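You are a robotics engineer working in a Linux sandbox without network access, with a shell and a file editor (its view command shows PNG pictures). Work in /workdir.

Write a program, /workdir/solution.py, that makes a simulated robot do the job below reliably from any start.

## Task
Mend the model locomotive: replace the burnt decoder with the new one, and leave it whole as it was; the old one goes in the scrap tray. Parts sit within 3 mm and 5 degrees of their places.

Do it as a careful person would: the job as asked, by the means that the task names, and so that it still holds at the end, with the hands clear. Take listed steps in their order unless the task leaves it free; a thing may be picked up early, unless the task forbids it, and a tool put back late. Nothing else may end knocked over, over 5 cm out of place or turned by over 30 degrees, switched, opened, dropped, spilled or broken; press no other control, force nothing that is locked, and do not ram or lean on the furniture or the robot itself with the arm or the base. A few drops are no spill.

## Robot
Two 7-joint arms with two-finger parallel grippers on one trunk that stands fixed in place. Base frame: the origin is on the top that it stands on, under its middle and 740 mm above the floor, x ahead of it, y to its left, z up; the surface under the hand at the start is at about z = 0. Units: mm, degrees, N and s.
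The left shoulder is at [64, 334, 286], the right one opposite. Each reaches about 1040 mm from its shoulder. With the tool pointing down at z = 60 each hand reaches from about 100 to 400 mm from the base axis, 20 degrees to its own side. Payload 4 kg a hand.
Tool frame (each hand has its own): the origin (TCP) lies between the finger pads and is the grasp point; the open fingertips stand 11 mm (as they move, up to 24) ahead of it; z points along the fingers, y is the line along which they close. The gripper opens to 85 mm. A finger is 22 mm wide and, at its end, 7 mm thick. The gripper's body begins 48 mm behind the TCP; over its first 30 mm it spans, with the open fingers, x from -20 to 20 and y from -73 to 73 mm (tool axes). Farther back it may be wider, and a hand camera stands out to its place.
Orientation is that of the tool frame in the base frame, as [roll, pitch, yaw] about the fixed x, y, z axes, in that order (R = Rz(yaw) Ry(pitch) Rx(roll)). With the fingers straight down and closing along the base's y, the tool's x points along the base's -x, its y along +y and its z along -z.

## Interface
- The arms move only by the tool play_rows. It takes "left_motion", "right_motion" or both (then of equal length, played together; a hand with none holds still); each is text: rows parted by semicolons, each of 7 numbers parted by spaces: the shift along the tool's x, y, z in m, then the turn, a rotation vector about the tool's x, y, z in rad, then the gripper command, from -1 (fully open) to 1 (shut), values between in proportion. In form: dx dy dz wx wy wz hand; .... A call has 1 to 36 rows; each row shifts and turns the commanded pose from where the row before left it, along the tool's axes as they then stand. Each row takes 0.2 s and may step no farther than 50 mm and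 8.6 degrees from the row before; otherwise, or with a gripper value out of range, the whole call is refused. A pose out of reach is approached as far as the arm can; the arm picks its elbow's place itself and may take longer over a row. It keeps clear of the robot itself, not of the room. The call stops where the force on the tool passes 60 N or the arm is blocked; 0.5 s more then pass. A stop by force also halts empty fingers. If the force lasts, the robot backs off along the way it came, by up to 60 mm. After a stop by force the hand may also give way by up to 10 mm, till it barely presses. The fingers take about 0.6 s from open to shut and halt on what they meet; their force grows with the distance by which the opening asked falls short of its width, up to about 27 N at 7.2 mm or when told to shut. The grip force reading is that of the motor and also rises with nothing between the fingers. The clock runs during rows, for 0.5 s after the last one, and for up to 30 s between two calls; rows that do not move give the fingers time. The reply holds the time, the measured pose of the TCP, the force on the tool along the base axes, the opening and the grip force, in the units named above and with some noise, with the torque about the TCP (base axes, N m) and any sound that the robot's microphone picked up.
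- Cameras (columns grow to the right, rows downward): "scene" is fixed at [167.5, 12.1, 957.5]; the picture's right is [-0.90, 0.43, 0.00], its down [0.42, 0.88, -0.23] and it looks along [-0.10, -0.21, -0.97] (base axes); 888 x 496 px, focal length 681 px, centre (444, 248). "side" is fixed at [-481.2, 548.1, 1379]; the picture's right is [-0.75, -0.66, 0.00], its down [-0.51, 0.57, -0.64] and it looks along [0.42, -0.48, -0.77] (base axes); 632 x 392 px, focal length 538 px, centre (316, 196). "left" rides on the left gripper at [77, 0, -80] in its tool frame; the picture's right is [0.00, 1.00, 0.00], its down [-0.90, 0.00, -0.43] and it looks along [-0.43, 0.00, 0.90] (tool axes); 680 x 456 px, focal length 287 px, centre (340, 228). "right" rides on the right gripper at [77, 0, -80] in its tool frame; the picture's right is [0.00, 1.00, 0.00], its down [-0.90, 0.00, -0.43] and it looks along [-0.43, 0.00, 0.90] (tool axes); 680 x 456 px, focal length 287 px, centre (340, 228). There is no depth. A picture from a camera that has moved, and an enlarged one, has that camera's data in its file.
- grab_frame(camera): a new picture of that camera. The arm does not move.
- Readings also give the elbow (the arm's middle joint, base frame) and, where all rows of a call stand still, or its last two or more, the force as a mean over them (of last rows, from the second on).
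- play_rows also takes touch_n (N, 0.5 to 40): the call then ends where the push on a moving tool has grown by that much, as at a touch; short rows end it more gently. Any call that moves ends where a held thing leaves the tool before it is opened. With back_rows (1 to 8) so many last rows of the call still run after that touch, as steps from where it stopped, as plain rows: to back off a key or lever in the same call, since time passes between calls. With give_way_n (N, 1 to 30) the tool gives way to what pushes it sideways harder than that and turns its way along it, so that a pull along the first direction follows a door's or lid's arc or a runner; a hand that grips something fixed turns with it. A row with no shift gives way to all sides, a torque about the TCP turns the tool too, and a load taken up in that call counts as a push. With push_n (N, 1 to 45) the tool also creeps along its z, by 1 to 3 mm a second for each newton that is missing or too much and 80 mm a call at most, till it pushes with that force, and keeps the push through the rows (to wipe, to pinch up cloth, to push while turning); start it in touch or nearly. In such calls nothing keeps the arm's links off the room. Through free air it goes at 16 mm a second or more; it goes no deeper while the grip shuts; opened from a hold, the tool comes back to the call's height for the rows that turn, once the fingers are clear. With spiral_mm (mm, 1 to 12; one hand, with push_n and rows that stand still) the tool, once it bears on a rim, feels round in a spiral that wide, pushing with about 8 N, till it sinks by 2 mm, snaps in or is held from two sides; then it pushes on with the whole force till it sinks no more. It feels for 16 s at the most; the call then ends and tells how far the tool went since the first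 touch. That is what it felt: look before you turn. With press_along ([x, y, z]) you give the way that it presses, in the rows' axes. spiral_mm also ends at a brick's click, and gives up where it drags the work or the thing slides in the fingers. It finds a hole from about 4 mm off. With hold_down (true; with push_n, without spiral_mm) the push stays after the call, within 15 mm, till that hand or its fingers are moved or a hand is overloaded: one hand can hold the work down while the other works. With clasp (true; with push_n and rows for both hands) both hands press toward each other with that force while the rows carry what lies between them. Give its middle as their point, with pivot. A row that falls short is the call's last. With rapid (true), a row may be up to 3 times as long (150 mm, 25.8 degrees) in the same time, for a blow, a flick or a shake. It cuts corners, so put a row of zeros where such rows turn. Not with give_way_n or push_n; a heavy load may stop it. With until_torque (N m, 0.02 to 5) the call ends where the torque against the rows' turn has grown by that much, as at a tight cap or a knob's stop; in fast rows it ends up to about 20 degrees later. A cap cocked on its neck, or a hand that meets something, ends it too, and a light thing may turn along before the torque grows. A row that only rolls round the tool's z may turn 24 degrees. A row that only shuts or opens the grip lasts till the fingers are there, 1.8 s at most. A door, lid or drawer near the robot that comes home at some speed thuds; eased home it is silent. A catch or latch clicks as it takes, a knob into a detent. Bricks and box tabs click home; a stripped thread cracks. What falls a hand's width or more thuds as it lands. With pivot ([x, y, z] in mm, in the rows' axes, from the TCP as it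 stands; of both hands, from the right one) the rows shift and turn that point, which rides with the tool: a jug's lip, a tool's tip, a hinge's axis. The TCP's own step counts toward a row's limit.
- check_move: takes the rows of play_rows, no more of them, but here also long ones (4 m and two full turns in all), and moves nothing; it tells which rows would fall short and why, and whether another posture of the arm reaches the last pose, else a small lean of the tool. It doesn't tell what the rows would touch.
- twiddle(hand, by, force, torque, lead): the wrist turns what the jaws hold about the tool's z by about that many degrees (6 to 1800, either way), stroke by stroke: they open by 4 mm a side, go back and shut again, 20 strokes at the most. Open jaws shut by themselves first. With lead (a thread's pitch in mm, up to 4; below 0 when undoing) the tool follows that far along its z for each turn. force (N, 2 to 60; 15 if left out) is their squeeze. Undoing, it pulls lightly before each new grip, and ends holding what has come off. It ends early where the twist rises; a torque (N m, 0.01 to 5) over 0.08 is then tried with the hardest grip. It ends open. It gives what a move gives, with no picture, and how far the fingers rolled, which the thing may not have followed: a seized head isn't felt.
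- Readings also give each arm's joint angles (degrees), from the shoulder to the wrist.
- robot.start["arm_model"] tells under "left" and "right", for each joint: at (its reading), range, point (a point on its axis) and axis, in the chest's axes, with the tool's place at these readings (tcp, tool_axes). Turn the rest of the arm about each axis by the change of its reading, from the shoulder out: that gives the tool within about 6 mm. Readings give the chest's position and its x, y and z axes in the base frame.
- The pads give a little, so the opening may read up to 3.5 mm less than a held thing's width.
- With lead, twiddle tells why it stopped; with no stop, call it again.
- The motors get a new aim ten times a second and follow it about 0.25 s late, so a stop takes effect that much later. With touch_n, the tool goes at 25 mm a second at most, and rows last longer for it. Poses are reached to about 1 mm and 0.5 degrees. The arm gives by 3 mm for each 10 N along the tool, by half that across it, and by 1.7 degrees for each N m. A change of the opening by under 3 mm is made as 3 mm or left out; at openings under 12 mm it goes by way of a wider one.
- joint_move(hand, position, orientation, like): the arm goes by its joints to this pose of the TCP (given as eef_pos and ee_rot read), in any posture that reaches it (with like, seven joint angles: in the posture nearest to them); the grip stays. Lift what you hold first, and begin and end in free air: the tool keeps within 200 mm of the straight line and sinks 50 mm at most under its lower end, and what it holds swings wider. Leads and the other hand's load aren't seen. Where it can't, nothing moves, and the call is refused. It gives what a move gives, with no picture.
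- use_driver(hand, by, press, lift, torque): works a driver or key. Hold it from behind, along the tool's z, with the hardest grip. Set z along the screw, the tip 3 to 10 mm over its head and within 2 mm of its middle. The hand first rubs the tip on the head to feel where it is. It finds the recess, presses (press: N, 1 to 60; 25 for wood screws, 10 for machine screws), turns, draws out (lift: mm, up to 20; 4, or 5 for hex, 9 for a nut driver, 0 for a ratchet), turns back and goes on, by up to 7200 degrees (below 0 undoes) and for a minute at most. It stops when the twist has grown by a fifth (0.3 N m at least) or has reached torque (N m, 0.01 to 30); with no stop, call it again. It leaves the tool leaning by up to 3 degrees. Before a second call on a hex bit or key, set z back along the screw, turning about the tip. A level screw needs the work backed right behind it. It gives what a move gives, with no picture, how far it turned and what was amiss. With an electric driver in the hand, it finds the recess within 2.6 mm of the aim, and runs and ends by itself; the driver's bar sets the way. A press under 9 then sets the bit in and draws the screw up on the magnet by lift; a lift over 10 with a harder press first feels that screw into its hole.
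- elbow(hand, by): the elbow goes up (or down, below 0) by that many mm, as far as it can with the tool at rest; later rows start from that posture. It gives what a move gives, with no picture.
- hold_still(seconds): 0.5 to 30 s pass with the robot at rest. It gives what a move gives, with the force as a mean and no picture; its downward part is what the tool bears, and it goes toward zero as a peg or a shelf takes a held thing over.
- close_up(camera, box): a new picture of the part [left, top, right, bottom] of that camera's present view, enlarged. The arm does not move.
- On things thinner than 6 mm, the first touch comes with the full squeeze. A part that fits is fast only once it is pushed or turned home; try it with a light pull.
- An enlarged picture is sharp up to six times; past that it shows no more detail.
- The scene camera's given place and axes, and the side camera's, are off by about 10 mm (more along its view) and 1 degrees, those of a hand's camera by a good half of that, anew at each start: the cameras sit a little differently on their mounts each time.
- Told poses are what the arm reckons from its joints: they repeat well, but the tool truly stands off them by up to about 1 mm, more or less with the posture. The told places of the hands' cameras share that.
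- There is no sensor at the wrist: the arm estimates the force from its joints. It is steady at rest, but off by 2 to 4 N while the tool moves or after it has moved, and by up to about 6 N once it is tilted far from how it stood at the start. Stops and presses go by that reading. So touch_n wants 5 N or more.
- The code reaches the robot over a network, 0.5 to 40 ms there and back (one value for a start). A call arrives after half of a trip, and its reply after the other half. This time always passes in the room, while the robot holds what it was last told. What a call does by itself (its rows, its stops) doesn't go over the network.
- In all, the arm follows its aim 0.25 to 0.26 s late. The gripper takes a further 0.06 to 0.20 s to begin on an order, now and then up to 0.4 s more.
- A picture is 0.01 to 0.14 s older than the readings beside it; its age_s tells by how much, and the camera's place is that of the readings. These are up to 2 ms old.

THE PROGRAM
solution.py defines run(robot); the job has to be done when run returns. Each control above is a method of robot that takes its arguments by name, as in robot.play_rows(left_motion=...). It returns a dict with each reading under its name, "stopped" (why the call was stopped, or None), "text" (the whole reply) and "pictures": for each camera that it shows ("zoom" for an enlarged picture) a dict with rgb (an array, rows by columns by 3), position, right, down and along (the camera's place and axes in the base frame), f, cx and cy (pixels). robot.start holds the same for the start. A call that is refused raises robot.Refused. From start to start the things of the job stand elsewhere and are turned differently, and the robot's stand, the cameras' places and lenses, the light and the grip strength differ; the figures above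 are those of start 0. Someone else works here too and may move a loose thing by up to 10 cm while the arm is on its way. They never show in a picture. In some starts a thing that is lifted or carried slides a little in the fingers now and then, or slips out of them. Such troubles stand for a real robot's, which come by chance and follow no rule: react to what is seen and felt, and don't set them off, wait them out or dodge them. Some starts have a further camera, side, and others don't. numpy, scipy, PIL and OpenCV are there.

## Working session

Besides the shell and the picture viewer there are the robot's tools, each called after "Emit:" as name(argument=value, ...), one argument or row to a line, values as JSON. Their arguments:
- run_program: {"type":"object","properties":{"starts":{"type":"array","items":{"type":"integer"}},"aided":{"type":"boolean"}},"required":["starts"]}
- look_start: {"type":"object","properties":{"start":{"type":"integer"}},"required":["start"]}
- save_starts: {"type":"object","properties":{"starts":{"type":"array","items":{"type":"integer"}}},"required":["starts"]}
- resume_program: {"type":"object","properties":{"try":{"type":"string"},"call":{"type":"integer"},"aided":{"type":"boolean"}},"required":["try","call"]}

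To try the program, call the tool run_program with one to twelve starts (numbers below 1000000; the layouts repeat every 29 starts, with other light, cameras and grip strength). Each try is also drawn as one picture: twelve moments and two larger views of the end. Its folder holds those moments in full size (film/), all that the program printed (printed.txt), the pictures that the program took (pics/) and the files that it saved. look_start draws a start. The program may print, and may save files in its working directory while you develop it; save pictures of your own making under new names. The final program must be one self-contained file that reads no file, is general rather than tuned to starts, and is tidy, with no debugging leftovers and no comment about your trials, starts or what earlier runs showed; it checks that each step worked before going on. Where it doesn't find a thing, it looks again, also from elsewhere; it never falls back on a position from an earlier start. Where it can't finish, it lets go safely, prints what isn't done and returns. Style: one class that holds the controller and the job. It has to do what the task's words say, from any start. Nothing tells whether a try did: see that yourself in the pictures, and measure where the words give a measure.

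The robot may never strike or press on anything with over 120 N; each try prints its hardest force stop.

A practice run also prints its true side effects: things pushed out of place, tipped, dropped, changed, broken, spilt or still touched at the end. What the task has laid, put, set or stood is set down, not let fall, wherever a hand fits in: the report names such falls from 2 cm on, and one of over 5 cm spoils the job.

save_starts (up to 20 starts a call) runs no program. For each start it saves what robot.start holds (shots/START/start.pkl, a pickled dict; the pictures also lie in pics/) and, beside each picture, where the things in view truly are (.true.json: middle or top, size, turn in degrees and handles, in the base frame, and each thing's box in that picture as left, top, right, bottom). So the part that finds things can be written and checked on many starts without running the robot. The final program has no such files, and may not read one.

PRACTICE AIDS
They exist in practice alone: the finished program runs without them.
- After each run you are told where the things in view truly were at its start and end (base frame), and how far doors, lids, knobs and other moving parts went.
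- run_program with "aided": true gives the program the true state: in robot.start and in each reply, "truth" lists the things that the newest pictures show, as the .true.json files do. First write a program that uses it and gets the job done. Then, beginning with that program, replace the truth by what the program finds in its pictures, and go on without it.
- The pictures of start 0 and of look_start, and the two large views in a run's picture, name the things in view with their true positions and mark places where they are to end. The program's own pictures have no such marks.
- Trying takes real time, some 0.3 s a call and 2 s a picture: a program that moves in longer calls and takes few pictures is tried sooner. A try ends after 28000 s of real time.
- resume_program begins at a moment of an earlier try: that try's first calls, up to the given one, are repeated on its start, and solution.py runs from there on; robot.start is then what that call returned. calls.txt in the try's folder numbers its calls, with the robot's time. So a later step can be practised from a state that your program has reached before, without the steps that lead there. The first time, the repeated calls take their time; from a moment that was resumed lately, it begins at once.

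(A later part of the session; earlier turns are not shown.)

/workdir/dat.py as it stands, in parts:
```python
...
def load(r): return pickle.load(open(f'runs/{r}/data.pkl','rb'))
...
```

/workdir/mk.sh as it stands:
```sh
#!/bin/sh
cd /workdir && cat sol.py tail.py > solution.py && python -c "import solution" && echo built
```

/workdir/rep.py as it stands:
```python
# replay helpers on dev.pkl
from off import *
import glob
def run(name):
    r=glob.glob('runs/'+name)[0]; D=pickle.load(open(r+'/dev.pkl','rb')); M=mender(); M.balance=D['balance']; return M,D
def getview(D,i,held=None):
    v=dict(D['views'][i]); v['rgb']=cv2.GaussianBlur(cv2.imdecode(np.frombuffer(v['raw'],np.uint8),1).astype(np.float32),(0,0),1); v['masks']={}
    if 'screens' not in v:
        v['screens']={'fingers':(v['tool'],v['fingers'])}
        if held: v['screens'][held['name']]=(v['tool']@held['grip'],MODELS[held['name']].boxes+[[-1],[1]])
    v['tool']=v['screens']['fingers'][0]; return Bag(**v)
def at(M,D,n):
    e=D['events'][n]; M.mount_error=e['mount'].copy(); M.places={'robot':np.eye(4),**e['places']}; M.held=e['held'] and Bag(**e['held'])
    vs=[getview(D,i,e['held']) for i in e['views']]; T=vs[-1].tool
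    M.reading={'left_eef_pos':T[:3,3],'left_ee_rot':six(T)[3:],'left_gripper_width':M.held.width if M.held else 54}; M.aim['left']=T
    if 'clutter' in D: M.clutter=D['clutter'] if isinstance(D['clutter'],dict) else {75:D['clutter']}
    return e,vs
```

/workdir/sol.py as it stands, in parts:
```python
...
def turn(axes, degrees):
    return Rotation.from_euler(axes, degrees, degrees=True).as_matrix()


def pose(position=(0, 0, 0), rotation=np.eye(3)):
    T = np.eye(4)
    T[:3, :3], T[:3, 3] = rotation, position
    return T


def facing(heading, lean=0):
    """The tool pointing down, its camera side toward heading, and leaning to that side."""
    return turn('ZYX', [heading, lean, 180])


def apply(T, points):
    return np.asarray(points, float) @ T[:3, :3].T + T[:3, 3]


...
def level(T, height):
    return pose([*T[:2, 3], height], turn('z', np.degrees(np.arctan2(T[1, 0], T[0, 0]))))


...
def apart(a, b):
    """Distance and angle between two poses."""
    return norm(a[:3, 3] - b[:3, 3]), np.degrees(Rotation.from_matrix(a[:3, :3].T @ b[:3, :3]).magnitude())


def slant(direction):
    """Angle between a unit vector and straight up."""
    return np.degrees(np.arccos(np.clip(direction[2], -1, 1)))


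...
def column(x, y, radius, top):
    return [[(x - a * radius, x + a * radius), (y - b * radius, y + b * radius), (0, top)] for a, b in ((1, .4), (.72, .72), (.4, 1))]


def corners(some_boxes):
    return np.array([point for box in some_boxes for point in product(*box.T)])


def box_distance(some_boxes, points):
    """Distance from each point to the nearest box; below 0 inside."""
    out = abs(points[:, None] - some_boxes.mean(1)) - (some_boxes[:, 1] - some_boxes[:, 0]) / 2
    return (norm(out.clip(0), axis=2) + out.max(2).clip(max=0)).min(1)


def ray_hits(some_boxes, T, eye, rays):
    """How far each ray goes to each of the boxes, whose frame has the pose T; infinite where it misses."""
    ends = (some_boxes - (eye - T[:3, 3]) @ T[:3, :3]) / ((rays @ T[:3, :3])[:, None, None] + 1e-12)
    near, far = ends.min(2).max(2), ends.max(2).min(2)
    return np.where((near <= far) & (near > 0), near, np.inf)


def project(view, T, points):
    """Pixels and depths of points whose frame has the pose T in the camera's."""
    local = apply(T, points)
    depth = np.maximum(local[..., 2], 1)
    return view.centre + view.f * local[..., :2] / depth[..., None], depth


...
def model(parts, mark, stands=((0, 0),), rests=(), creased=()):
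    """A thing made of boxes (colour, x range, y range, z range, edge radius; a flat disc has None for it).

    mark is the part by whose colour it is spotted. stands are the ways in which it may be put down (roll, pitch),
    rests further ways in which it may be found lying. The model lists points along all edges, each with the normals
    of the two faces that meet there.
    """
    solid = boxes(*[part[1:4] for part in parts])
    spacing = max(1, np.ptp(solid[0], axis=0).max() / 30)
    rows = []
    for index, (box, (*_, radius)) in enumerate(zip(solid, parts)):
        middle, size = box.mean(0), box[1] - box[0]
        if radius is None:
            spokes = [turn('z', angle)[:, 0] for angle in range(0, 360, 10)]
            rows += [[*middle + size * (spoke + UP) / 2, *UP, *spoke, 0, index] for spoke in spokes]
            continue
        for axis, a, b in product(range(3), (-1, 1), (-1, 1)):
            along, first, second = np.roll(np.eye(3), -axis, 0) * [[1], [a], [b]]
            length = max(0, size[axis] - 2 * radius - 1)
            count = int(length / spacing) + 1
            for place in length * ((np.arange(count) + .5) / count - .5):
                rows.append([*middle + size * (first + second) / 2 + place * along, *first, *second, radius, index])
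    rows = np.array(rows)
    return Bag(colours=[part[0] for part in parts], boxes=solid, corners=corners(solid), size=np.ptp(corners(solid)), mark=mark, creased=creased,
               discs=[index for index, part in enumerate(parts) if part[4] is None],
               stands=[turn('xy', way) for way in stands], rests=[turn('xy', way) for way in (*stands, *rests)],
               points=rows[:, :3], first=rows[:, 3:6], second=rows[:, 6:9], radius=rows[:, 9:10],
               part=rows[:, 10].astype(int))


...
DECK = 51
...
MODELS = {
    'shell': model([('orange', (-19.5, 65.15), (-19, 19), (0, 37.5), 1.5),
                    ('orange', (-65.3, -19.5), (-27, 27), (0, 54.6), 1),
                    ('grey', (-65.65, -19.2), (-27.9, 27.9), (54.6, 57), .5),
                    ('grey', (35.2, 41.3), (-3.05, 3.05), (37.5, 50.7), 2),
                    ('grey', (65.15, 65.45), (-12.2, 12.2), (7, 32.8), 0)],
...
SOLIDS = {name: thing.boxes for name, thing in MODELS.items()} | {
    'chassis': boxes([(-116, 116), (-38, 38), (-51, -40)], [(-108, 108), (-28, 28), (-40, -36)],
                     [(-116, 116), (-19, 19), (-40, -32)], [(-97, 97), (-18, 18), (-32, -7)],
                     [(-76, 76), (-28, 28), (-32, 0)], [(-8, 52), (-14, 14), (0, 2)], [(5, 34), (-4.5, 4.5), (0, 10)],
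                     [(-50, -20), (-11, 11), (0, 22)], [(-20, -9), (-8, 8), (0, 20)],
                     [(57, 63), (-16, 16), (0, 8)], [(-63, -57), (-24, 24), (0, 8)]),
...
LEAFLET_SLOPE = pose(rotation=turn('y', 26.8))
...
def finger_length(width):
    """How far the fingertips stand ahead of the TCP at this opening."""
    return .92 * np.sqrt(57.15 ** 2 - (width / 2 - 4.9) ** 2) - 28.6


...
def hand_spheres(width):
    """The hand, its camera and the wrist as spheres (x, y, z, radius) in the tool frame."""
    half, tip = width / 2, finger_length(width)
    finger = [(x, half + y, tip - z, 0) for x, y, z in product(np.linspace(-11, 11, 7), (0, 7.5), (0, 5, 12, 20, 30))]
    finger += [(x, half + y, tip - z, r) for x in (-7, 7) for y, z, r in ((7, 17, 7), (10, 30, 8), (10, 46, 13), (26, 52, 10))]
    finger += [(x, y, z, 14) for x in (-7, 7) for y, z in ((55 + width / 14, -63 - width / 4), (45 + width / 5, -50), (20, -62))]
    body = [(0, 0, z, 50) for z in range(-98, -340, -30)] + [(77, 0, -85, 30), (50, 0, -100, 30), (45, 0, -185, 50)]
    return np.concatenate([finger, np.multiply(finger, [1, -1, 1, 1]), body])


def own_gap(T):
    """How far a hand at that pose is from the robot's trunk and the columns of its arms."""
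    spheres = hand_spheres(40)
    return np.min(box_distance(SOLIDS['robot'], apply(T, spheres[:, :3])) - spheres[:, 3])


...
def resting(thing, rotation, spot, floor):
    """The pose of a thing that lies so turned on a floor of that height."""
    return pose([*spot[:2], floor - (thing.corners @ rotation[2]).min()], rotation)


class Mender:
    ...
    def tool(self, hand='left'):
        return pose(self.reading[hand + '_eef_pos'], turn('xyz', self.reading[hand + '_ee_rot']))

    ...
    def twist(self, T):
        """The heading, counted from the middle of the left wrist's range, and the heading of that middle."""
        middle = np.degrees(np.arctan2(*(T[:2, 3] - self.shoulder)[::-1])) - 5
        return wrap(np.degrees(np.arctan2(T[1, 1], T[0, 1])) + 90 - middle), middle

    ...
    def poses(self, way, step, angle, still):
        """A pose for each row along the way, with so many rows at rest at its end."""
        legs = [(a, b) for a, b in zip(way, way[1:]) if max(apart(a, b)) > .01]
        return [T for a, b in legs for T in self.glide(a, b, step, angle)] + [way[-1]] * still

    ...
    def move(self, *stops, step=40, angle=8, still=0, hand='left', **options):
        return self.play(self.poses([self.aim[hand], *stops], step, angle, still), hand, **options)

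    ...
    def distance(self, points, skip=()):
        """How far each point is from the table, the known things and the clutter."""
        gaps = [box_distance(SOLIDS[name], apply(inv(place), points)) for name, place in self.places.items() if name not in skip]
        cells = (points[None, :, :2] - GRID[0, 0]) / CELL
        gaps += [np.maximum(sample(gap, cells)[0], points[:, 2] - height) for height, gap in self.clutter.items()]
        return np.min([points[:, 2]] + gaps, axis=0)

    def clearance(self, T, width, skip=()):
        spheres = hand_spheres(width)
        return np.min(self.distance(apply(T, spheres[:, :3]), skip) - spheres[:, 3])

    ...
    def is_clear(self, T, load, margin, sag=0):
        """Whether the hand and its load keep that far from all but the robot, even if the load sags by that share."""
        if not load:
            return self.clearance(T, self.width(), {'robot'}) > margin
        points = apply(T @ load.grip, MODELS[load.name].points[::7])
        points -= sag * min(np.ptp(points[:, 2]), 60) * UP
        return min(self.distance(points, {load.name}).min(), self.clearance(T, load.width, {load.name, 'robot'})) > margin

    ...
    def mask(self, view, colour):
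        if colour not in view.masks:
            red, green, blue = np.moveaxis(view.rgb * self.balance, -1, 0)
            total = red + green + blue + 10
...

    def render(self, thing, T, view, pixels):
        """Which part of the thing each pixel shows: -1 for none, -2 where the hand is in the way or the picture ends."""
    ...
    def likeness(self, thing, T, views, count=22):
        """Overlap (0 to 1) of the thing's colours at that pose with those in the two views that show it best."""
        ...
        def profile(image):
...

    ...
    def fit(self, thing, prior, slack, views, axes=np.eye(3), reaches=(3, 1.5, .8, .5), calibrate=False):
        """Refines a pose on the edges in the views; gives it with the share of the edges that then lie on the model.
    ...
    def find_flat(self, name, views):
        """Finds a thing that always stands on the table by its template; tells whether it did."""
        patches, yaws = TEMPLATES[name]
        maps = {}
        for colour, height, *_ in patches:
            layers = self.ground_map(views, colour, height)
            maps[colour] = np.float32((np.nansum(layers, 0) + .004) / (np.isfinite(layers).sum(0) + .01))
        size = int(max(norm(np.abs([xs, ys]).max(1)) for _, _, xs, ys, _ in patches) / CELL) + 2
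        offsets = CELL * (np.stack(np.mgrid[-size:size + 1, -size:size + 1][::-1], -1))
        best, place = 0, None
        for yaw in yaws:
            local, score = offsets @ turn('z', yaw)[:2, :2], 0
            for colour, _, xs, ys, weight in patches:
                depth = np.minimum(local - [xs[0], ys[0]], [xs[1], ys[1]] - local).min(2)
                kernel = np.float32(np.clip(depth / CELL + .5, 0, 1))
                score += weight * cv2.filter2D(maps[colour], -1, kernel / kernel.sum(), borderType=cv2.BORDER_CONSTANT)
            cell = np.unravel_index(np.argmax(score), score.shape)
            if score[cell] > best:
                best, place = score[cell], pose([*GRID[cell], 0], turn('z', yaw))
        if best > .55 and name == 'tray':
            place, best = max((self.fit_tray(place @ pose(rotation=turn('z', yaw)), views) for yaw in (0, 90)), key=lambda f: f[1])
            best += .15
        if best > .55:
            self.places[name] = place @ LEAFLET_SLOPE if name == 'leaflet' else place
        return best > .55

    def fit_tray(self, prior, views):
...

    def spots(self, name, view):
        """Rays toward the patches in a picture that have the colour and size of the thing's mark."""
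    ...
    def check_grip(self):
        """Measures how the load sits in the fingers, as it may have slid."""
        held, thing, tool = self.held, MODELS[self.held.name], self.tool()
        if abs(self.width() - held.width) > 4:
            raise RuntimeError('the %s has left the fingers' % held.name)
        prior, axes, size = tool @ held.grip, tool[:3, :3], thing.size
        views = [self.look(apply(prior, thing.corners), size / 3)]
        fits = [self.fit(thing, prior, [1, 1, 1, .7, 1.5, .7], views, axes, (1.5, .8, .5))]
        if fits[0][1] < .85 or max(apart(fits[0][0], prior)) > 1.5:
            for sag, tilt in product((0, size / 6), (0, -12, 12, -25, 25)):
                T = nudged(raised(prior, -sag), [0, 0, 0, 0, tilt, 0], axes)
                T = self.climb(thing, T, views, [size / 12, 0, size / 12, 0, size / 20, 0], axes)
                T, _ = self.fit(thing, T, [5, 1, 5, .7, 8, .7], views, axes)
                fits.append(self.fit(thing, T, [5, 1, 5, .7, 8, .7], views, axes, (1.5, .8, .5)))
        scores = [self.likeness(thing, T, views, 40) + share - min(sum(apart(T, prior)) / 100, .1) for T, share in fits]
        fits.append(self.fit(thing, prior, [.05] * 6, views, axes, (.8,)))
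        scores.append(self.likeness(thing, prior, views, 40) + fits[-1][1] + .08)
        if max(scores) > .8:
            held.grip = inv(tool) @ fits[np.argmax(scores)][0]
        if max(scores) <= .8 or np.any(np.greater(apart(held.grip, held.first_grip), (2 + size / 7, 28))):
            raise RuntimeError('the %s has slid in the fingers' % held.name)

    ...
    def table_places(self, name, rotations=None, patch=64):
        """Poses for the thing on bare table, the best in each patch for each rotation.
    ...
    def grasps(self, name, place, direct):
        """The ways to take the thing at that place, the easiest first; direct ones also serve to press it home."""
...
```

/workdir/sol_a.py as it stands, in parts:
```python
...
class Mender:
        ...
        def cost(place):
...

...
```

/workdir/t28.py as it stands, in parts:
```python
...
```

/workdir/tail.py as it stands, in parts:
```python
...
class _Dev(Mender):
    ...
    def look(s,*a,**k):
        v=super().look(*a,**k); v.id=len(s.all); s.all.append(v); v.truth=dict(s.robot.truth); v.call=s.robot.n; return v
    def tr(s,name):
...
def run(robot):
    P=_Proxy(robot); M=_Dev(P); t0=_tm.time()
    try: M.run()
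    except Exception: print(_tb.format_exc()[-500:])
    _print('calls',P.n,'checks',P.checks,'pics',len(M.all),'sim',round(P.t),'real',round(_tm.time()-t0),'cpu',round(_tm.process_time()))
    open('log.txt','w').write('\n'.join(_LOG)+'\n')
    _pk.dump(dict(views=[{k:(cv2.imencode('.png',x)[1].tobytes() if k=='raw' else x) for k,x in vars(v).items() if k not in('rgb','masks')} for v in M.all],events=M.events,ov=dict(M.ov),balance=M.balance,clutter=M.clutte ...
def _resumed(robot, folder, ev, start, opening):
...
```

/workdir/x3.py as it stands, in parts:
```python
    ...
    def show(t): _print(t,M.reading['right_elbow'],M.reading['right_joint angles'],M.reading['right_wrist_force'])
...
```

```bash
cd /workdir; awk 'length>120{print NR": "$0}' sol.py; python -m pyflakes sol.py 2>&1 | head; python -m pycodestyle --max-line-length=120 sol.py 2>&1 | head -5
```

```text
77:     return [[(x - a * radius, x + a * radius), (y - b * radius, y + b * radius), (0, top)] for a, b in ((1, .4), (.72, .72), (.4, 1))]
133:     return Bag(colours=[part[0] for part in parts], boxes=solid, corners=corners(solid), size=np.ptp(corners(solid)), mark=mark, creased=creased,
171:     'robot': boxes(*column(0, 0, 47, 105), *column(-35, 0, 30, 900), *column(60, -330, 46, 600), *column(60, 330, 46, 340)),
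233:     finger += [(x, half + y, tip - z, r) for x in (-7, 7) for y, z, r in ((7, 17, 7), (10, 30, 8), (10, 46, 13), (26, 52, 10))]
234:     finger += [(x, y, z, 14) for x in (-7, 7) for y, z in ((55 + width / 14, -63 - width / 4), (45 + width / 5, -50), (20, -62))]
362:         gaps = [box_distance(SOLIDS[name], apply(inv(place), points)) for name, place in self.places.items() if name not in skip]
382:         return min(self.distance(points, {load.name}).min(), self.clearance(T, load.width, {load.name, 'robot'})) > margin
393:             if all(self.is_clear(T, load, 12, .5) and own_gap(T) > least for T in [last, first] + self.poses(way, 15, 10, 0)):
469:         """Which part of the thing each pixel shows: -1 for none, -2 where the hand is in the way or the picture ends."""
519:         """Pairs the thing's outline, colour borders and creases with the edges in the picture that lie within reach (mm)."""
526:         inner, outer = (self.render(thing, T, view, project(view, local, thing.points + s * outward)[0]) for s in (-.7, .7))
530:         keep = np.flatnonzero(own & (front[0] | front[1]) & (np.minimum(inner, outer) > -2) & (crease | (names[inner] != names[outer])))
546:         inside = sum((1. * (names[inner] == colour) - (names[outer] == colour))[keep, None] * profile(self.mask(view, colour))
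627:             place, best = max((self.fit_tray(place @ pose(rotation=turn('z', yaw)), views) for yaw in (0, 90)), key=lambda f: f[1])
770:             place, share = self.fit(MODELS['chassis'], prior, [3, 2, .5, .3, .3, 1], views, prior[:3, :3], (5, 3, 1.5, .8, .5))
804:             hits = [ray_hits(SOLIDS[name] + [[-10], [10]], place, eye, cells.reshape(-1, 3) - eye).min(1) for name, place in self.places.items()]
835:             choices += [(cost[i], resting(thing, rotation, spots[i], 0)) for i in order[np.unique(patches[order], return_index=True)[1]]]
864:         return (slant(-tool[:3, 2]) ** 2 / 300 + max(0, abs(self.twist(tool)[0]) - 135) / 8 + max(0, 30 - own_gap(tool)) / 2
909:         """A grasp in which the thing can go to its goal, or else to a place from which it can be taken better, or None."""
915:         for grasp in [grasp for grasp in self.grasps(name, place, False) if grasp.central or not self.latched[name]][:24]:
926:         tools = [pose(top, facing(*way)) @ pose([0, 0, -finger_length(0)]) for way in product(range(0, 360, 15), (0, -20, 20))]
928:         shifts = [(cost, (goal - place)[:3, 3] * [1, 1, 0]) for cost, goal in self.table_places(name, [place[:3, :3]], 24)]
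1077:                 self.move(self.aim['left'], still=3, push_n=force, spiral_mm=3, press_along=list(-self.aim['left'][2, :3]))
1109:             place, share = self.fit(MODELS['shell'], level(place, DECK), [10, 10, .3, .2, .2, 3], views, reaches=reaches, calibrate=True)
python3.13: No module named pyflakes
python3.13: No module named pycodestyle
```

```bash
cd /workdir; python - <<'E'
s=open('sol.py').read()
def rep(a,b):
    global s
    assert s.count(a)==1,(s.count(a),a)
    s=s.replace(a,b)
rep("""    return [[(x - a * radius, x + a * radius), (y - b * radius, y + b * radius), (0, top)] for a, b in ((1, .4), (.72, .72), (.4, 1))]
""","""    \"\"\"Ranges of three boxes that stand in for an upright cylinder.\"\"\"
    halves = radius * np.array([(1, .4), (.72, .72), (.4, 1)])
    return [[(x - a, x + a), (y - b, y + b), (0, top)] for a, b in halves]
""")
rep("""    return Bag(colours=[part[0] for part in parts], boxes=solid, corners=corners(solid), size=np.ptp(corners(solid)), mark=mark, creased=creased,
               discs=[index for index, part in enumerate(parts) if part[4] is None],
""","""    return Bag(colours=[part[0] for part in parts], mark=mark, creased=creased,
               boxes=solid, corners=corners(solid), size=np.ptp(corners(solid)),
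               discs=[index for index, part in enumerate(parts) if part[4] is None],
""")
rep("""    mark is the part by whose colour it is spotted. stands are the ways in which it may be put down (roll, pitch),
    rests further ways in which it may be found lying. The model lists points along all edges, each with the normals
    of the two faces that meet there.
""","""    mark is the part by whose colour it is spotted, and creased are the colours on which the edges between two faces
    show. stands are the ways in which it may be put down (roll, pitch), rests further ways in which it may be found
    lying. The model lists points along all edges, each with the normals of the two faces that meet there.
""")
rep("""    'robot': boxes(*column(0, 0, 47, 105), *column(-35, 0, 30, 900), *column(60, -330, 46, 600), *column(60, 330, 46, 340)),
""","""    'robot': boxes(*column(0, 0, 47, 105), *column(-35, 0, 30, 900),
                   *column(60, -330, 46, 600), *column(60, 330, 46, 340)),
""")
rep("""    finger = [(x, half + y, tip - z, 0) for x, y, z in product(np.linspace(-11, 11, 7), (0, 7.5), (0, 5, 12, 20, 30))]
    finger += [(x, half + y, tip - z, r) for x in (-7, 7) for y, z, r in ((7, 17, 7), (10, 30, 8), (10, 46, 13), (26, 52, 10))]
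    finger += [(x, y, z, 14) for x in (-7, 7) for y, z in ((55 + width / 14, -63 - width / 4), (45 + width / 5, -50), (20, -62))]
""","""    links = [(half + y, tip - z, r) for y, z, r in ((7, 17, 7), (10, 30, 8), (10, 46, 13), (26, 52, 10))]
    links += [(55 + width / 14, -63 - width / 4, 14), (45 + width / 5, -50, 14), (20, -62, 14)]
    finger = [(x, half + y, tip - z, 0) for x, y, z in product(np.linspace(-11, 11, 7), (0, 7.5), (0, 5, 12, 20, 30))]
    finger += [(x, *link) for x in (-7, 7) for link in links]
""")
rep("""        gaps = [box_distance(SOLIDS[name], apply(inv(place), points)) for name, place in self.places.items() if name not in skip]
""","""        gaps = [box_distance(SOLIDS[name], apply(inv(place), points))
                for name, place in self.places.items() if name not in skip]
""")
rep("""        return min(self.distance(points, {load.name}).min(), self.clearance(T, load.width, {load.name, 'robot'})) > margin
""","""        hand = self.clearance(T, load.width, {load.name, 'robot'})
        return min(hand, self.distance(points, {load.name}).min()) > margin
""")
rep("""            if all(self.is_clear(T, load, 12, .5) and own_gap(T) > least for T in [last, first] + self.poses(way, 15, 10, 0)):
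""","""            poses = [last, first] + self.poses(way, 15, 10, 0)
            if all(self.is_clear(T, load, 12, .5) and own_gap(T) > least for T in poses):
""")
rep('''"""Which part of the thing each pixel shows: -1 for none, -2 where the hand is in the way or the picture ends."""''',
    '''"""Which part of the thing each pixel shows: -1 for none, -2 behind the hand or outside the picture."""''')
rep('''"""Pairs the thing's outline, colour borders and creases with the edges in the picture that lie within reach (mm)."""''',
    '''"""Pairs the thing's outline, colour borders and creases with edges in the picture within reach (mm)."""''')
rep("""        inner, outer = (self.render(thing, T, view, project(view, local, thing.points + s * outward)[0]) for s in (-.7, .7))
""","""        inner, outer = (self.render(thing, T, view, project(view, local, thing.points + side * outward)[0])
                        for side in (-.7, .7))
""")
rep("""        keep = np.flatnonzero(own & (front[0] | front[1]) & (np.minimum(inner, outer) > -2) & (crease | (names[inner] != names[outer])))
""","""        visible = own & (front[0] | front[1]) & (np.minimum(inner, outer) > -2)
        keep = np.flatnonzero(visible & (crease | (names[inner] != names[outer])))
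""")
rep("""        inside = sum((1. * (names[inner] == colour) - (names[outer] == colour))[keep, None] * profile(self.mask(view, colour))
                     for colour in set(thing.colours))
""","""        inside = sum((1. * (names[inner] == colour) - (names[outer] == colour))[keep, None]
                     * profile(self.mask(view, colour)) for colour in set(thing.colours))
""")
rep("""        if best > .55 and name == 'tray':
            place, best = max((self.fit_tray(place @ pose(rotation=turn('z', yaw)), views) for yaw in (0, 90)), key=lambda f: f[1])
            best += .15
        if best > .55:
            self.places[name] = place @ LEAFLET_SLOPE if name == 'leaflet' else place
        return best > .55
""","""        found = best > .55
        if found and name == 'tray':
            fits = [self.fit_tray(place @ pose(rotation=turn('z', yaw)), views) for yaw in (0, 90)]
            place, share = max(fits, key=lambda fit: fit[1])
            found = share > .4
        if found:
            self.places[name] = place @ LEAFLET_SLOPE if name == 'leaflet' else place
        return found
""")
rep("""            place, share = self.fit(MODELS['chassis'], prior, [3, 2, .5, .3, .3, 1], views, prior[:3, :3], (5, 3, 1.5, .8, .5))
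""","""            place, share = self.fit(MODELS['chassis'], prior, [3, 2, .5, .3, .3, 1], views, prior[:3, :3],
                                    reaches=(5, 3, 1.5, .8, .5))
""")
rep("""            hits = [ray_hits(SOLIDS[name] + [[-10], [10]], place, eye, cells.reshape(-1, 3) - eye).min(1) for name, place in self.places.items()]
            layer[np.kron(np.isfinite(np.min(hits, axis=0)).reshape(cells.shape[:2]), np.ones((2, 2))) > 0] = np.nan
""","""            hits = [ray_hits(SOLIDS[name] + [[-10], [10]], place, eye, cells.reshape(-1, 3) - eye).min(1)
                    for name, place in self.places.items()]
            hidden = np.isfinite(np.min(hits, axis=0)).reshape(cells.shape[:2])
            layer[hidden.repeat(2, 0).repeat(2, 1)] = np.nan
""")
rep("""            choices += [(cost[i], resting(thing, rotation, spots[i], 0)) for i in order[np.unique(patches[order], return_index=True)[1]]]
""","""            cheapest = order[np.unique(patches[order], return_index=True)[1]]
            choices += [(cost[i], resting(thing, rotation, spots[i], 0)) for i in cheapest]
""")
rep("""        return (slant(-tool[:3, 2]) ** 2 / 300 + max(0, abs(self.twist(tool)[0]) - 135) / 8 + max(0, 30 - own_gap(tool)) / 2
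                + sum(""","""        return (slant(-tool[:3, 2]) ** 2 / 300
                + max(0, abs(self.twist(tool)[0]) - 135) / 8
                + max(0, 30 - own_gap(tool)) / 2
                + sum(""")
rep('''"""A grasp in which the thing can go to its goal, or else to a place from which it can be taken better, or None."""''',
    '''"""A grasp in which the thing can go to its goal, or else to a place where it can be taken better, or None."""''')
rep("""        for grasp in [grasp for grasp in self.grasps(name, place, False) if grasp.central or not self.latched[name]][:24]:
""","""        others = [grasp for grasp in self.grasps(name, place, False) if grasp.central or not self.latched[name]]
        for grasp in others[:24]:
""")
rep("""        tools = [pose(top, facing(*way)) @ pose([0, 0, -finger_length(0)]) for way in product(range(0, 360, 15), (0, -20, 20))]
""","""        tools = [pose(top, facing(heading, lean)) @ pose([0, 0, -finger_length(0)])
                 for heading, lean in product(range(0, 360, 15), (0, -20, 20))]
""")
rep("""        shifts = [(cost, (goal - place)[:3, 3] * [1, 1, 0]) for cost, goal in self.table_places(name, [place[:3, :3]], 24)]
""","""        goals = self.table_places(name, [place[:3, :3]], 24)
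        shifts = [(cost, (goal - place)[:3, 3] * [1, 1, 0]) for cost, goal in goals]
""")
rep("""                self.move(self.aim['left'], still=3, push_n=force, spiral_mm=3, press_along=list(-self.aim['left'][2, :3]))
""","""                down = list(-self.aim['left'][2, :3])
                self.move(self.aim['left'], still=3, push_n=force, spiral_mm=3, press_along=down)
""")
rep("""            place, share = self.fit(MODELS['shell'], level(place, DECK), [10, 10, .3, .2, .2, 3], views, reaches=reaches, calibrate=True)
""","""            place, share = self.fit(MODELS['shell'], level(place, DECK), [10, 10, .3, .2, .2, 3], views,
                                    reaches=reaches, calibrate=True)
""")
rep("""        \"\"\"Measures how the load sits in the fingers, as it may have slid.\"\"\"
""","""        \"\"\"Measures how the load sits in the fingers. It counts as slid only if that fits the picture much better.\"\"\"
""")
rep("""        fits = [self.fit(thing, prior, [1, 1, 1, .7, 1.5, .7], views, axes, (1.5, .8, .5))]
        if fits[0][1] < .85 or max(apart(fits[0][0], prior)) > 1.5:
""","""        fits = [self.fit(thing, prior, [.05] * 6, views, axes, (.8,)),
                self.fit(thing, prior, [1, 1, 1, .7, 1.5, .7], views, axes, (1.5, .8, .5))]
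        if fits[1][1] < .85 or max(apart(fits[1][0], prior)) > 1.5:
""")
rep("""        fits.append(self.fit(thing, prior, [.05] * 6, views, axes, (.8,)))
        scores.append(self.likeness(thing, prior, views, 40) + fits[-1][1] + .08)
""","""        scores[0] += .08
""")
open('sol.py','w').write(s)
t=open('tail.py').read()
t=t.replace("v.id=len(s.all); s.all.append(v); v.truth=dict(s.robot.truth); v.call=s.robot.n; return v",
 "v.id=len(s.all); v.truth=dict(s.robot.truth); v.call=s.robot.n; v.raw=cv2.imencode('.png',v.raw)[1].tobytes(); s.all.append(v)\n        if len(s.all)>14: s.all[-14]=Bag(**{k:x for k,x in vars(s.all[-14]).items() if k not in('rgb','masks')})\n        return v")
t=t.replace("(cv2.imencode('.png',x)[1].tobytes() if k=='raw' else x)","x")
open('tail.py','w').write(t)
E
awk 'length>120{print NR": "$0}' sol.py; ./mk.sh; python t28.py '029_start12*' | tail
```

```text
built
029_start12 18 burnt oldmove 0.9 1.1 newmove 0.1 0.0  old [-1.2  1.   0.2] new [-1.4  0.4  0.8] tilt old 1.2 new 0.2 true 2
029_start12 30 new d oldmove 1.1 0.2 newmove 0.2 0.0  old [-0.5 -0.1  0.4] new [-0.6  0.6 -0.4] tilt old 0.9 new 0.7 true 1
029_start12 40 shell oldmove 2.5 1.9 newmove 0.0 0.0  old [-1.1 -0.6  2.7] new [-0.3 -0.4  0.5] tilt old 1.8 new 0.1 true 0
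```

Emit:
run_program(
  starts=[2,8,17,18,10,15,19,13],
  aided=true,
)

```text
start 2: the program ran to its end; ended at 267 s after 203 calls; force stops 0; side effects: none; picture: runs/030_start2/film.png
truly, at the start (base frame, mm): new decoder middle [249.0, -224.0, 10.0], turned 11.0 degrees; locomotive shell middle [180.0, -220.0, 79.0], turned -90.0 degrees; scrap top [68.0, -166.0, 4.0], turned -37.0 degrees; locomotive leaflet middle [397.0, -226.0, 133.0], turned -90.0 degrees; locomotive chassis middle [180.0, -220.0, 46.0], turned -90.0 degrees
truly, at the end (base frame, mm): new decoder middle [180.0, -240.0, 64.0], turned -90.0 degrees; locomotive shell middle [180.0, -220.0, 79.0], turned -90.0 degrees; burnt decoder middle [70.0, -166.0, 14.0], turned -37.0 degrees; scrap top [68.0, -166.0, 4.0], turned -37.0 degrees; locomotive chassis middle [180.0, -221.0, 46.0], turned -90.0 degrees; scrap tray middle [68.0, -166.0, 11.0], turned -37.0 degrees; locomotive leaflet middle [397.0, -226.0, 133.0], turned -90.0 degrees; antistatic pad middle [160.0, -55.0, 6.0], turned -90.0 degrees; blue plug middle [179.0, 80.0, 7.0], turned -90.0 degrees; blue lead middle [65.0, 109.0, 3.0]; blue plug middle [179.0, 138.0, 7.0], turned -90.0 degrees
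calls 203 checks 53 pics 41 sim 267 real 506 cpu 66

start 8: the program ran to its end; ended at 241 s after 188 calls; force stops 0; side effects: none; picture: runs/030_start8/film.png
truly, at the start (base frame, mm): new decoder middle [245.0, -342.0, 10.0], turned -95.0 degrees; locomotive shell middle [180.0, -220.0, 79.0], turned -90.0 degrees; scrap top [72.0, -115.0, 4.0], turned 13.0 degrees; locomotive leaflet middle [418.0, -267.0, 133.0], turned -86.0 degrees; locomotive chassis middle [180.0, -220.0, 46.0], turned -90.0 degrees; wiring chart middle [469.0, 295.0, 145.0], turned -90.0 degrees; scrap tray middle [72.0, -115.0, 11.0], turned 13.0 degrees; antistatic pad middle [160.0, -55.0, 6.0], turned -90.0 degrees
truly, at the end (base frame, mm): new decoder middle [180.0, -241.0, 64.0], turned -90.0 degrees; locomotive shell middle [180.0, -220.0, 79.0], turned -90.0 degrees; burnt decoder middle [73.0, -116.0, 14.0], turned -77.0 degrees; scrap top [72.0, -115.0, 4.0], turned 13.0 degrees; locomotive chassis middle [180.0, -221.0, 46.0], turned -90.0 degrees; scrap tray middle [72.0, -115.0, 11.0], turned 13.0 degrees; locomotive leaflet middle [418.0, -267.0, 133.0], turned -86.0 degrees; antistatic pad middle [160.0, -55.0, 6.0], turned -90.0 degrees; blue plug middle [179.0, 80.0, 7.0], turned -90.0 degrees; blue lead middle [65.0, 109.0, 3.0]; blue plug middle [179.0, 138.0, 7.0], turned -90.0 degrees
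calls 188 checks 53 pics 41 sim 240 real 461 cpu 59

start 17: the program ran to its end; ended at 595 s after 333 calls; force stops 1, the hardest at 60 N; side effects: lc chassis was pushed out of place; lc shell is still touched; picture: runs/030_start17/film.png
truly, at the start (base frame, mm): new decoder middle [257.0, -197.0, 10.0], turned -23.0 degrees; locomotive shell middle [180.0, -220.0, 79.0], turned -90.0 degrees; scrap top [68.0, -171.0, 4.0], turned -131.0 degrees; locomotive leaflet middle [400.0, -289.0, 133.0], turned -88.0 degrees; locomotive chassis middle [180.0, -220.0, 46.0], turned -90.0 degrees; wiring chart middle [469.0, 295.0, 145.0], turned -90.0 degrees
truly, at the end (base frame, mm): new decoder middle [265.0, 194.0, 116.0], turned 90.0 degrees; locomotive shell middle [264.0, 173.0, 132.0], turned 90.0 degrees; burnt decoder middle [70.0, -170.0, 14.0], turned -131.0 degrees; scrap top [68.0, -171.0, 4.0], turned -131.0 degrees; locomotive chassis middle [265.0, 174.0, 99.0], turned 90.0 degrees; yellow plug middle [176.0, 204.0, 7.0], turned -90.0 degrees; blue plug middle [179.0, 138.0, 7.0], turned -90.0 degrees; yellow plug middle [176.0, 262.0, 7.0], turned -90.0 degrees; blue plug middle [179.0, 80.0, 7.0], turned -90.0 degrees; red plug middle [176.0, 328.0, 7.0], turned -90.0 degrees; wiring chart middle [469.0, 295.0, 145.0], turned -90.0 degrees; yellow lead middle [65.0, 233.0, 3.0]; blue lead middle [65.0, 109.0, 3.0]; antistatic pad middle [160.0, -55.0, 6.0], turned -90.0 degrees; locomotive leaflet middle [400.0, -289.0, 133.0], turned -88.0 degrees; scrap tray middle [68.0, -171.0, 11.0], turned -131.0 degrees
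Setback: the arm fell short of its aim
Setback: the shell did not come loose
Setback: the shell did not come loose
Setback: the shell did not come loose
Setback: stopped in row 21 (left hand): the force on the tool passed its limit at 60 N (the readings are from after the stop); the commanded pose is now the measured one
Setback: there is no room for the shell
Setback: there is no room for the shell
Setback: there is no room for the shell
Setback: there is no room for the shell
Setback: there is no room for the shell
Setback: there is no room for the shell
Setback: there is no room for the shell
Setback: there is no room for the shell
, in set_jaws
    self.play([self.aim['left']])
    ~~~~~~~~~^^^^^^^^^^^^^^^^^^^^
  File "solution.py", line 330, in play
    self.reading = self.robot.play_rows(**{hand + '_motion': self.rows(batch, hand)}, **options)
                   ~~~~~~~~~~~~~~~~~~~~^^^^^^^^^^^^^^^^^^^^^^^^^^^^^^^^^^^^^^^^^^^^^^^^^^^^^^^^^
  File "solution.py", line 1282, in call
    if _tm.time()-s.t0>1700: raise TimeoutError('watchdog')
                             ^^^^^^^^^^^^^^^^^^^^^^^^^^^^^^
TimeoutError: watchdog

calls 334 checks 79 pics 64 sim 595 real 1720 cpu 763

start 18: the program ran to its end; ended at 248 s after 190 calls; force stops 0; side effects: none; picture: runs/030_start18/film.png
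truly, at the start (base frame, mm): new decoder middle [244.0, -43.0, 10.0], turned -99.0 degrees; locomotive shell middle [180.0, -220.0, 79.0], turned -90.0 degrees; scrap top [75.0, -176.0, 4.0], turned 55.0 degrees; locomotive leaflet middle [412.0, -281.0, 133.0], turned -86.0 degrees; locomotive chassis middle [180.0, -220.0, 46.0], turned -90.0 degrees; wiring chart middle [469.0, 295.0, 145.0], turned -90.0 degrees
truly, at the end (base frame, mm): new decoder middle [180.0, -240.0, 64.0], turned -90.0 degrees; locomotive shell middle [180.0, -219.0, 79.0], turned -90.0 degrees; burnt decoder middle [77.0, -176.0, 14.0], turned -35.0 degrees; scrap top [75.0, -176.0, 4.0], turned 55.0 degrees; locomotive chassis middle [180.0, -220.0, 46.0], turned -90.0 degrees; scrap tray middle [75.0, -176.0, 11.0], turned 55.0 degrees; locomotive leaflet middle [412.0, -281.0, 133.0], turned -86.0 degrees; antistatic pad middle [160.0, -55.0, 6.0], turned -90.0 degrees; blue plug middle [179.0, 80.0, 7.0], turned -90.0 degrees; blue lead middle [65.0, 109.0, 3.0]; blue plug middle [179.0, 138.0, 7.0], turned -90.0 degrees
calls 190 checks 55 pics 42 sim 248 real 479 cpu 58

start 10: the program ran to its end; ended at 348 s after 257 calls; force stops 0; side effects: none; picture: runs/030_start10/film.png
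truly, at the start (base frame, mm): new decoder middle [47.0, -76.0, 10.0], turned -96.0 degrees; locomotive shell middle [180.0, -220.0, 79.0], turned -90.0 degrees; scrap top [90.0, -154.0, 4.0], turned -171.0 degrees; locomotive leaflet middle [373.0, -280.0, 133.0], turned -88.0 degrees; wiring chart middle [469.0, 295.0, 145.0], turned -90.0 degrees
truly, at the end (base frame, mm): locomotive shell middle [181.0, -220.0, 79.0], turned -90.0 degrees; burnt decoder middle [91.0, -154.0, 14.0], turned -51.0 degrees; scrap top [90.0, -154.0, 4.0], turned -171.0 degrees; locomotive chassis middle [181.0, -220.0, 46.0], turned -90.0 degrees; locomotive leaflet middle [373.0, -280.0, 133.0], turned -88.0 degrees; scrap tray middle [90.0, -154.0, 11.0], turned -171.0 degrees; antistatic pad middle [160.0, -55.0, 6.0], turned -90.0 degrees; blue plug middle [179.0, 80.0, 7.0], turned -90.0 degrees; blue lead middle [65.0, 109.0, 3.0]; blue plug middle [179.0, 138.0, 7.0], turned -90.0 degrees
Setback: the new decoder is not where it was
calls 257 checks 76 pics 57 sim 348 real 637 cpu 101

start 15: the program ran to its end; ended at 319 s after 240 calls; force stops 0; side effects: none; picture: runs/030_start15/film.png
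truly, at the start (base frame, mm): new decoder middle [98.0, -66.0, 10.0], turned 88.0 degrees; locomotive shell middle [180.0, -220.0, 79.0], turned -90.0 degrees; scrap top [70.0, -163.0, 4.0], turned -99.0 degrees; locomotive leaflet middle [406.0, -173.0, 133.0], turned -89.0 degrees; wiring chart middle [469.0, 295.0, 145.0], turned -90.0 degrees; locomotive chassis middle [180.0, -220.0, 46.0], turned -90.0 degrees
truly, at the end (base frame, mm): locomotive shell middle [180.0, -220.0, 79.0], turned -91.0 degrees; burnt decoder middle [70.0, -164.0, 14.0], turned -129.0 degrees; scrap top [70.0, -163.0, 4.0], turned -99.0 degrees; locomotive chassis middle [180.0, -221.0, 46.0], turned -91.0 degrees; scrap tray middle [70.0, -163.0, 11.0], turned -99.0 degrees; locomotive leaflet middle [406.0, -173.0, 133.0], turned -89.0 degrees; antistatic pad middle [160.0, -55.0, 6.0], turned -90.0 degrees; blue plug middle [179.0, 80.0, 7.0], turned -90.0 degrees; blue lead middle [65.0, 109.0, 3.0]; blue plug middle [179.0, 138.0, 7.0], turned -90.0 degrees
Setback: the arm fell short of its aim
calls 240 checks 76 pics 48 sim 319 real 576 cpu 85

start 19: the program ran to its end; ended at 266 s after 188 calls; force stops 0; side effects: none; picture: runs/030_start19/film.png
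truly, at the start (base frame, mm): new decoder middle [151.0, -94.0, 15.0], turned 57.0 degrees; locomotive shell middle [180.0, -220.0, 79.0], turned -90.0 degrees; scrap top [92.0, -195.0, 4.0], turned 175.0 degrees; locomotive leaflet middle [403.0, -279.0, 133.0], turned -85.0 degrees; wiring chart middle [469.0, 295.0, 145.0], turned -90.0 degrees
truly, at the end (base frame, mm): new decoder middle [179.0, -240.0, 64.0], turned -90.0 degrees; locomotive shell middle [179.0, -220.0, 79.0], turned -90.0 degrees; burnt decoder middle [95.0, -195.0, 14.0], turned 25.0 degrees; scrap top [92.0, -195.0, 4.0], turned 175.0 degrees; locomotive chassis middle [179.0, -220.0, 46.0], turned -90.0 degrees; scrap tray middle [92.0, -195.0, 11.0], turned 175.0 degrees; locomotive leaflet middle [403.0, -279.0, 133.0], turned -85.0 degrees; antistatic pad middle [160.0, -53.0, 6.0], turned -90.0 degrees; blue plug middle [179.0, 80.0, 7.0], turned -90.0 degrees; blue lead middle [65.0, 109.0, 3.0]; blue plug middle [179.0, 138.0, 7.0], turned -90.0 degrees
calls 188 checks 53 pics 41 sim 266 real 477 cpu 64

start 13: the program ran to its end; ended at 344 s after 261 calls; force stops 0; side effects: none; picture: runs/030_start13/film.png
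truly, at the start (base frame, mm): new decoder middle [254.0, -288.0, 10.0], turned 112.0 degrees; locomotive shell middle [180.0, -219.0, 79.0], turned -90.0 degrees; scrap top [75.0, -128.0, 4.0], turned -82.0 degrees; locomotive leaflet middle [415.0, -275.0, 133.0], turned -93.0 degrees; locomotive chassis middle [180.0, -220.0, 46.0], turned -90.0 degrees
truly, at the end (base frame, mm): new decoder middle [180.0, -239.0, 64.0], turned -91.0 degrees; locomotive shell middle [180.0, -219.0, 79.0], turned -91.0 degrees; burnt decoder middle [76.0, -127.0, 14.0], turned -82.0 degrees; scrap top [75.0, -128.0, 4.0], turned -81.0 degrees; locomotive chassis middle [180.0, -219.0, 46.0], turned -91.0 degrees; scrap tray middle [75.0, -128.0, 11.0], turned -81.0 degrees; locomotive leaflet middle [415.0, -275.0, 133.0], turned -93.0 degrees; antistatic pad middle [160.0, -55.0, 6.0], turned -90.0 degrees; blue plug middle [178.0, 80.0, 7.0], turned -90.0 degrees; blue lead middle [65.0, 109.0, 3.0]; blue plug middle [178.0, 138.0, 7.0], turned -90.0 degrees
Setback: the shell is not where it was
calls 261 checks 76 pics 55 sim 344 real 619 cpu 100
```

```bash
cd /workdir; grep -n "Done\|Setback\|heard" runs/030_start17/log.txt | cut -c1-150 | head -30; awk '/Done: plugging/{on=1} on' runs/030_start17/log.txt | grep -v "check " | cut -c1-210 | sed -n 8,75p
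```

```text
4:## Done: parking the right arm
20:## Done: finding the things
33: 41   t63 p1 [181.3 -222.7 77.5] [-179.8 0.0 -90.4] F[-3.9 -0.1 2.0] w38.1  heard: pop
44:## Done: taking the shell off
63: 78   t114 p13 [182.0 -233.9 95.2] [179.3 -9.1 -89.7] F[-1.4 -0.8 2.2] w18.0  heard: pop
79:## Done: putting the burnt decoder in the scrap tray
105:135   t195 p3 [180.5 -237.2 86.8] [179.5 -9.7 -89.6] F[-1.6 0.0 1.6] w18.0  the left tool went since the first touch: [-0.5, 0.9, -6.0] | heard: s
115:## Done: plugging the new decoder in
141:183   t278 p16 [180.6 -228.1 94.1] [-179.8 11.2 -88.9] F[3.6 5.1 29.8] w38.1 T30 heard: snap
145:## Setback: the arm fell short of its aim
172:## Setback: the shell did not come loose
198:## Setback: the shell did not come loose
228:## Setback: the shell did not come loose
259:## Setback: stopped in row 21 (left hand): the force on the tool passed its limit at 60 N (the readings are from after the stop); the commanded po
261:## Setback: there is no room for the shell
262:## Setback: there is no room for the shell
264:## Setback: there is no room for the shell
265:## Setback: there is no room for the shell
267:## Setback: there is no room for the shell
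268:## Setback: there is no room for the shell
270:## Setback: there is no room for the shell
271:## Setback: there is no room for the shell
E32 track shell [143.3 27.8 0.6 0.3 -0.2 -0.5] v[34] share 0.90 truth [141.0, 27.0, 29.0] y0.0 t0
162   t228 p2 [145.7 26.2 87.9] [-179.7 -0.2 -0.4] F[-0.9 -0.2 0.6] w50.1  
163   t232 p17 [146.1 28.2 27.8] [-179.7 -0.2 -0.5] F[1.2 0.4 0.1] w49.5 T7 
E33 track shell [143.4 27.6 0.3 -0.1 -0.1 -0.3] v[35] share 0.97 truth [141.0, 27.0, 29.0] y0.0 t0
165   t233 p2 [146.3 28.5 26.9] [179.8 0.1 -0.5] F[-0.6 0.8 -0.3] w50.1  
166   t234 p2 [145.5 27.2 26.9] [179.8 0.1 -0.5] F[-0.3 1.1 -0.3] w50.1  
167   t235 p2 [147.1 27.8 27.1] [179.8 0.1 -0.5] F[-1.0 0.4 0.5] w50.1  
168   t236 p2 [146.4 27.5 26.9] [179.8 0.1 -0.5] F[0.0 0.7 1.2] w50.1  
169   t238 p1 [146.4 27.5 26.8] [179.8 0.1 -0.5] F[-0.3 0.3 1.2] w38.1  
170   t240 p6 [146.0 28.2 57.0] [179.8 0.1 -0.5] F[-1.4 1.2 0.5] w38.1  
E34 grip shell [143.6 28.5 17.9 -0.5 -6.7 -0.3] v[36] in hand [-2.3 -0.4 39.1 -0.3 6.8 -0.2] truth [138.0, 28.0, 46.0] y0.0 t7
174   t248 p25 [182.4 -152.8 150.4] [179.7 6.9 -90.3] F[0.1 -0.2 1.3] w38.1  
E35 board chassis [181.3 -218.4 49.5 0.0 0.2 -90.2] v[37] share 1.00 truth [179.0, -220.0, 46.0] y-90.0 t0
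E36 grip shell [183.2 -146.6 109.0 -0.1 -4.3 -90.0] v[38] in hand [-1.2 -1.0 41.9 0.1 11.2 -0.2] truth [182.0, -144.0, 134.0] y-90.0 t7
178   t252 p8 [180.7 -226.6 121.3] [179.7 11.5 -90.3] F[-0.6 0.2 -1.8] w38.1  
E37 grip shell [181.6 -217.1 80.5 -0.1 0.3 -90.0] v[39] in hand [-1.2 -1.1 41.9 0.1 11.2 -0.3] truth [180.0, -217.0, 106.0] y-90.0 t2
180   t254 p5 [180.3 -227.0 103.4] [179.7 11.6 -90.3] F[-0.2 1.3 1.4] w38.1  
181   t257 p13 [180.6 -227.5 96.8] [179.7 11.9 -90.3] F[-0.5 0.9 3.3] w38.1 T6 stopped in row 13 (left hand): the force on the tool changed by as much as was asked; the commanded pose now lies on the row's line
182   t274 p3 [180.2 -227.5 95.9] [-179.4 11.4 -88.2] F[4.5 -2.7 7.3] w38.1  the left tool went since the first touch: [-0.2, 0.2, -0.4]
183   t278 p16 [180.6 -228.1 94.1] [-179.8 11.2 -88.9] F[3.6 5.1 29.8] w38.1 T30 heard: snap
184   t280 p6 [180.2 -228.0 94.1] [-179.8 11.1 -89.4] F[4.0 -1.6 12.6] w38.1  
185   t281 p1 [180.2 -228.1 94.1] [-179.8 11.1 -89.4] F[-0.5 0.5 0.7] w45.3  
186   t283 p5 [176.5 -225.4 131.0] [179.7 11.3 -89.5] F[-1.0 1.9 0.1] w45.3  
## Setback: the arm fell short of its aim
187   t284 p2 [176.4 -225.4 130.8] [179.7 11.4 -89.5] F[-1.0 1.9 0.0] w45.3  
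188   t285 p1 [176.8 -225.8 130.6] [179.5 11.1 -89.6] F[-1.6 1.4 2.2] w54.0  
191   t286 p5 [182.4 -226.7 199.8] [179.6 -0.1 -89.5] F[-0.5 0.6 1.0] w54.0  
195   t290 p14 [181.9 -226.7 199.9] [179.7 0.1 0.2] F[0.9 -0.8 0.4] w54.0  
E38 search shell [181.7 -218.2 51.6 0.2 -0.1 -89.8] v[40, 41] like 0.92 cpu 2 truth [179.0, -218.0, 79.0] y-90.0 t0
## pick shell w38 tool [182 -221 78 -180 -0 -90]
198   t293 p1 [181.9 -226.7 199.9] [179.7 0.1 0.2] F[0.8 -0.9 0.5] w50.1  
200   t296 p14 [181.9 -221.0 138.4] [-179.9 0.0 -90.1] F[-0.7 0.0 -0.9] w50.1  
E39 track shell [181.3 -218.5 51.5 0.1 -0.2 -89.8] v[42] share 0.95 truth [179.0, -218.0, 79.0] y-90.0 t0
202   t298 p2 [182.0 -221.0 138.7] [179.8 -0.5 -90.1] F[-1.3 1.3 -0.3] w50.1  
203   t298 p2 [181.4 -222.0 138.7] [179.8 -0.5 -90.1] F[-0.4 1.8 0.6] w50.1  
204   t299 p2 [181.2 -220.7 138.7] [179.8 -0.5 -90.1] F[0.6 0.7 2.3] w50.1  
205   t303 p17 [180.5 -221.3 78.5] [179.8 -0.5 -90.1] F[-0.8 -0.4 2.3] w50.1 T7 
E40 track shell [181.8 -218.3 51.3 0.1 -0.2 -90.0] v[43] share 0.92 truth [179.0, -218.0, 79.0] y-90.0 t0
207   t304 p2 [182.0 -221.4 77.6] [179.8 -0.5 -90.1] F[-0.9 -0.5 1.7] w50.1  
208   t306 p1 [181.4 -221.6 78.1] [179.7 -0.5 -90.1] F[-2.5 1.3 2.3] w38.1  
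209   t308 p9 [182.1 -221.6 83.9] [179.8 -0.3 -90.1] F[0.1 0.3 -7.0] w38.1  
210   t311 p9 [181.7 -221.6 79.7] [179.9 -0.5 -90.1] F[-0.8 3.1 3.3] w38.1  
211   t312 p2 [181.7 -220.6 80.4] [-179.9 -1.6 -90.0] F[-0.9 1.1 3.6] w38.1  
212   t314 p9 [181.9 -219.8 83.6] [179.9 -2.3 -90.1] F[-0.4 0.6 -6.3] w38.1  
213   t316 p9 [181.9 -221.4 79.8] [-180.0 -0.5 -90.0] F[-1.9 4.3 5.4] w38.1  
214   t317 p2 [181.7 -223.1 80.4] [-180.0 1.2 -90.0] F[-1.2 4.8 6.0] w38.1  
215   t319 p9 [182.6 -222.8 82.5] [179.8 1.5 -90.0] F[0.0 0.6 -5.7] w38.1  
216   t322 p9 [181.3 -221.9 79.4] [179.8 0.1 -90.2] F[-5.6 0.1 3.4] w38.1  
217   t323 p1 [182.1 -221.5 76.5] [180.0 -0.2 -90.1] F[-1.3 0.5 0.2] w44.7  
218   t325 p5 [182.4 -221.3 122.0] [180.0 -0.3 -90.1] F[-1.1 0.6 0.1] w44.7  
## Setback: the shell did not come loose
219   t326 p2 [182.4 -221.4 121.7] [180.0 -0.2 -90.1] F[-1.2 0.4 0.3] w44.7  
220   t326 p1 [182.4 -221.4 121.6] [180.0 -0.2 -90.1] F[-1.1 0.4 0.2] w54.0  
223   t328 p5 [182.5 -226.5 199.9] [179.6 -0.2 -90.1] F[0.7 0.3 0.7] w54.0  
227   t332 p14 [182.2 -227.4 199.5] [179.8 0.2 -0.3] F[-0.6 -0.5 -0.4] w54.0  
E41 search shell [183.0 -218.8 52.3 0.5 1.5 -90.3] v[44, 45] like 0.93 cpu 2 truth [181.0, -220.0, 80.0] y-90.0 t2
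## pick shell w38 tool [183 -223 79 -180 2 -90]
230   t335 p1 [182.3 -227.5 199.6] [179.7 0.2 -0.3] F[-0.6 -0.3 -0.3] w50.1  
232   t338 p14 [182.7 -222.7 138.7] [-179.8 1.5 -90.4] F[-0.7 -0.3 1.3] w50.1  
E42 track shell [182.8 -219.1 52.3 0.2 1.4 -90.3] v[46] share 0.95 truth [181.0, -220.0, 80.0] y-90.0 t2
234   t339 p2 [182.7 -222.8 138.8] [-179.8 1.5 -90.4] F[-0.4 -0.3 1.1] w50.1  
235   t343 p17 [182.4 -222.7 76.6] [-179.8 1.5 -90.4] F[1.1 -0.2 2.8] w50.1 T7 
E43 track shell [183.1 -218.5 52.2 0.2 1.5 -90.7] v[47] share 0.88 truth [181.0, -220.0, 80.0] y-90.0 t2
237   t344 p2 [182.8 -222.0 77.1] [-179.8 1.5 -90.9] F[1.6 -0.3 1.7] w50.1  
238   t345 p2 [182.8 -222.1 78.5] [-179.8 1.4 -90.9] F[0.9 0.1 1.0] w50.1  
239   t347 p1 [181.6 -222.2 78.7] [-179.9 1.5 -91.0] F[-0.8 1.6 1.7] w38.1  
240   t349 p9 [182.5 -222.7 84.5] [-179.9 1.4 -91.0] F[0.1 1.4 -6.9] w38.1  
241   t352 p9 [182.6 -222.7 80.3] [-179.7 1.2 -91.0] F[-1.2 3.6 3.3] w38.1  
```

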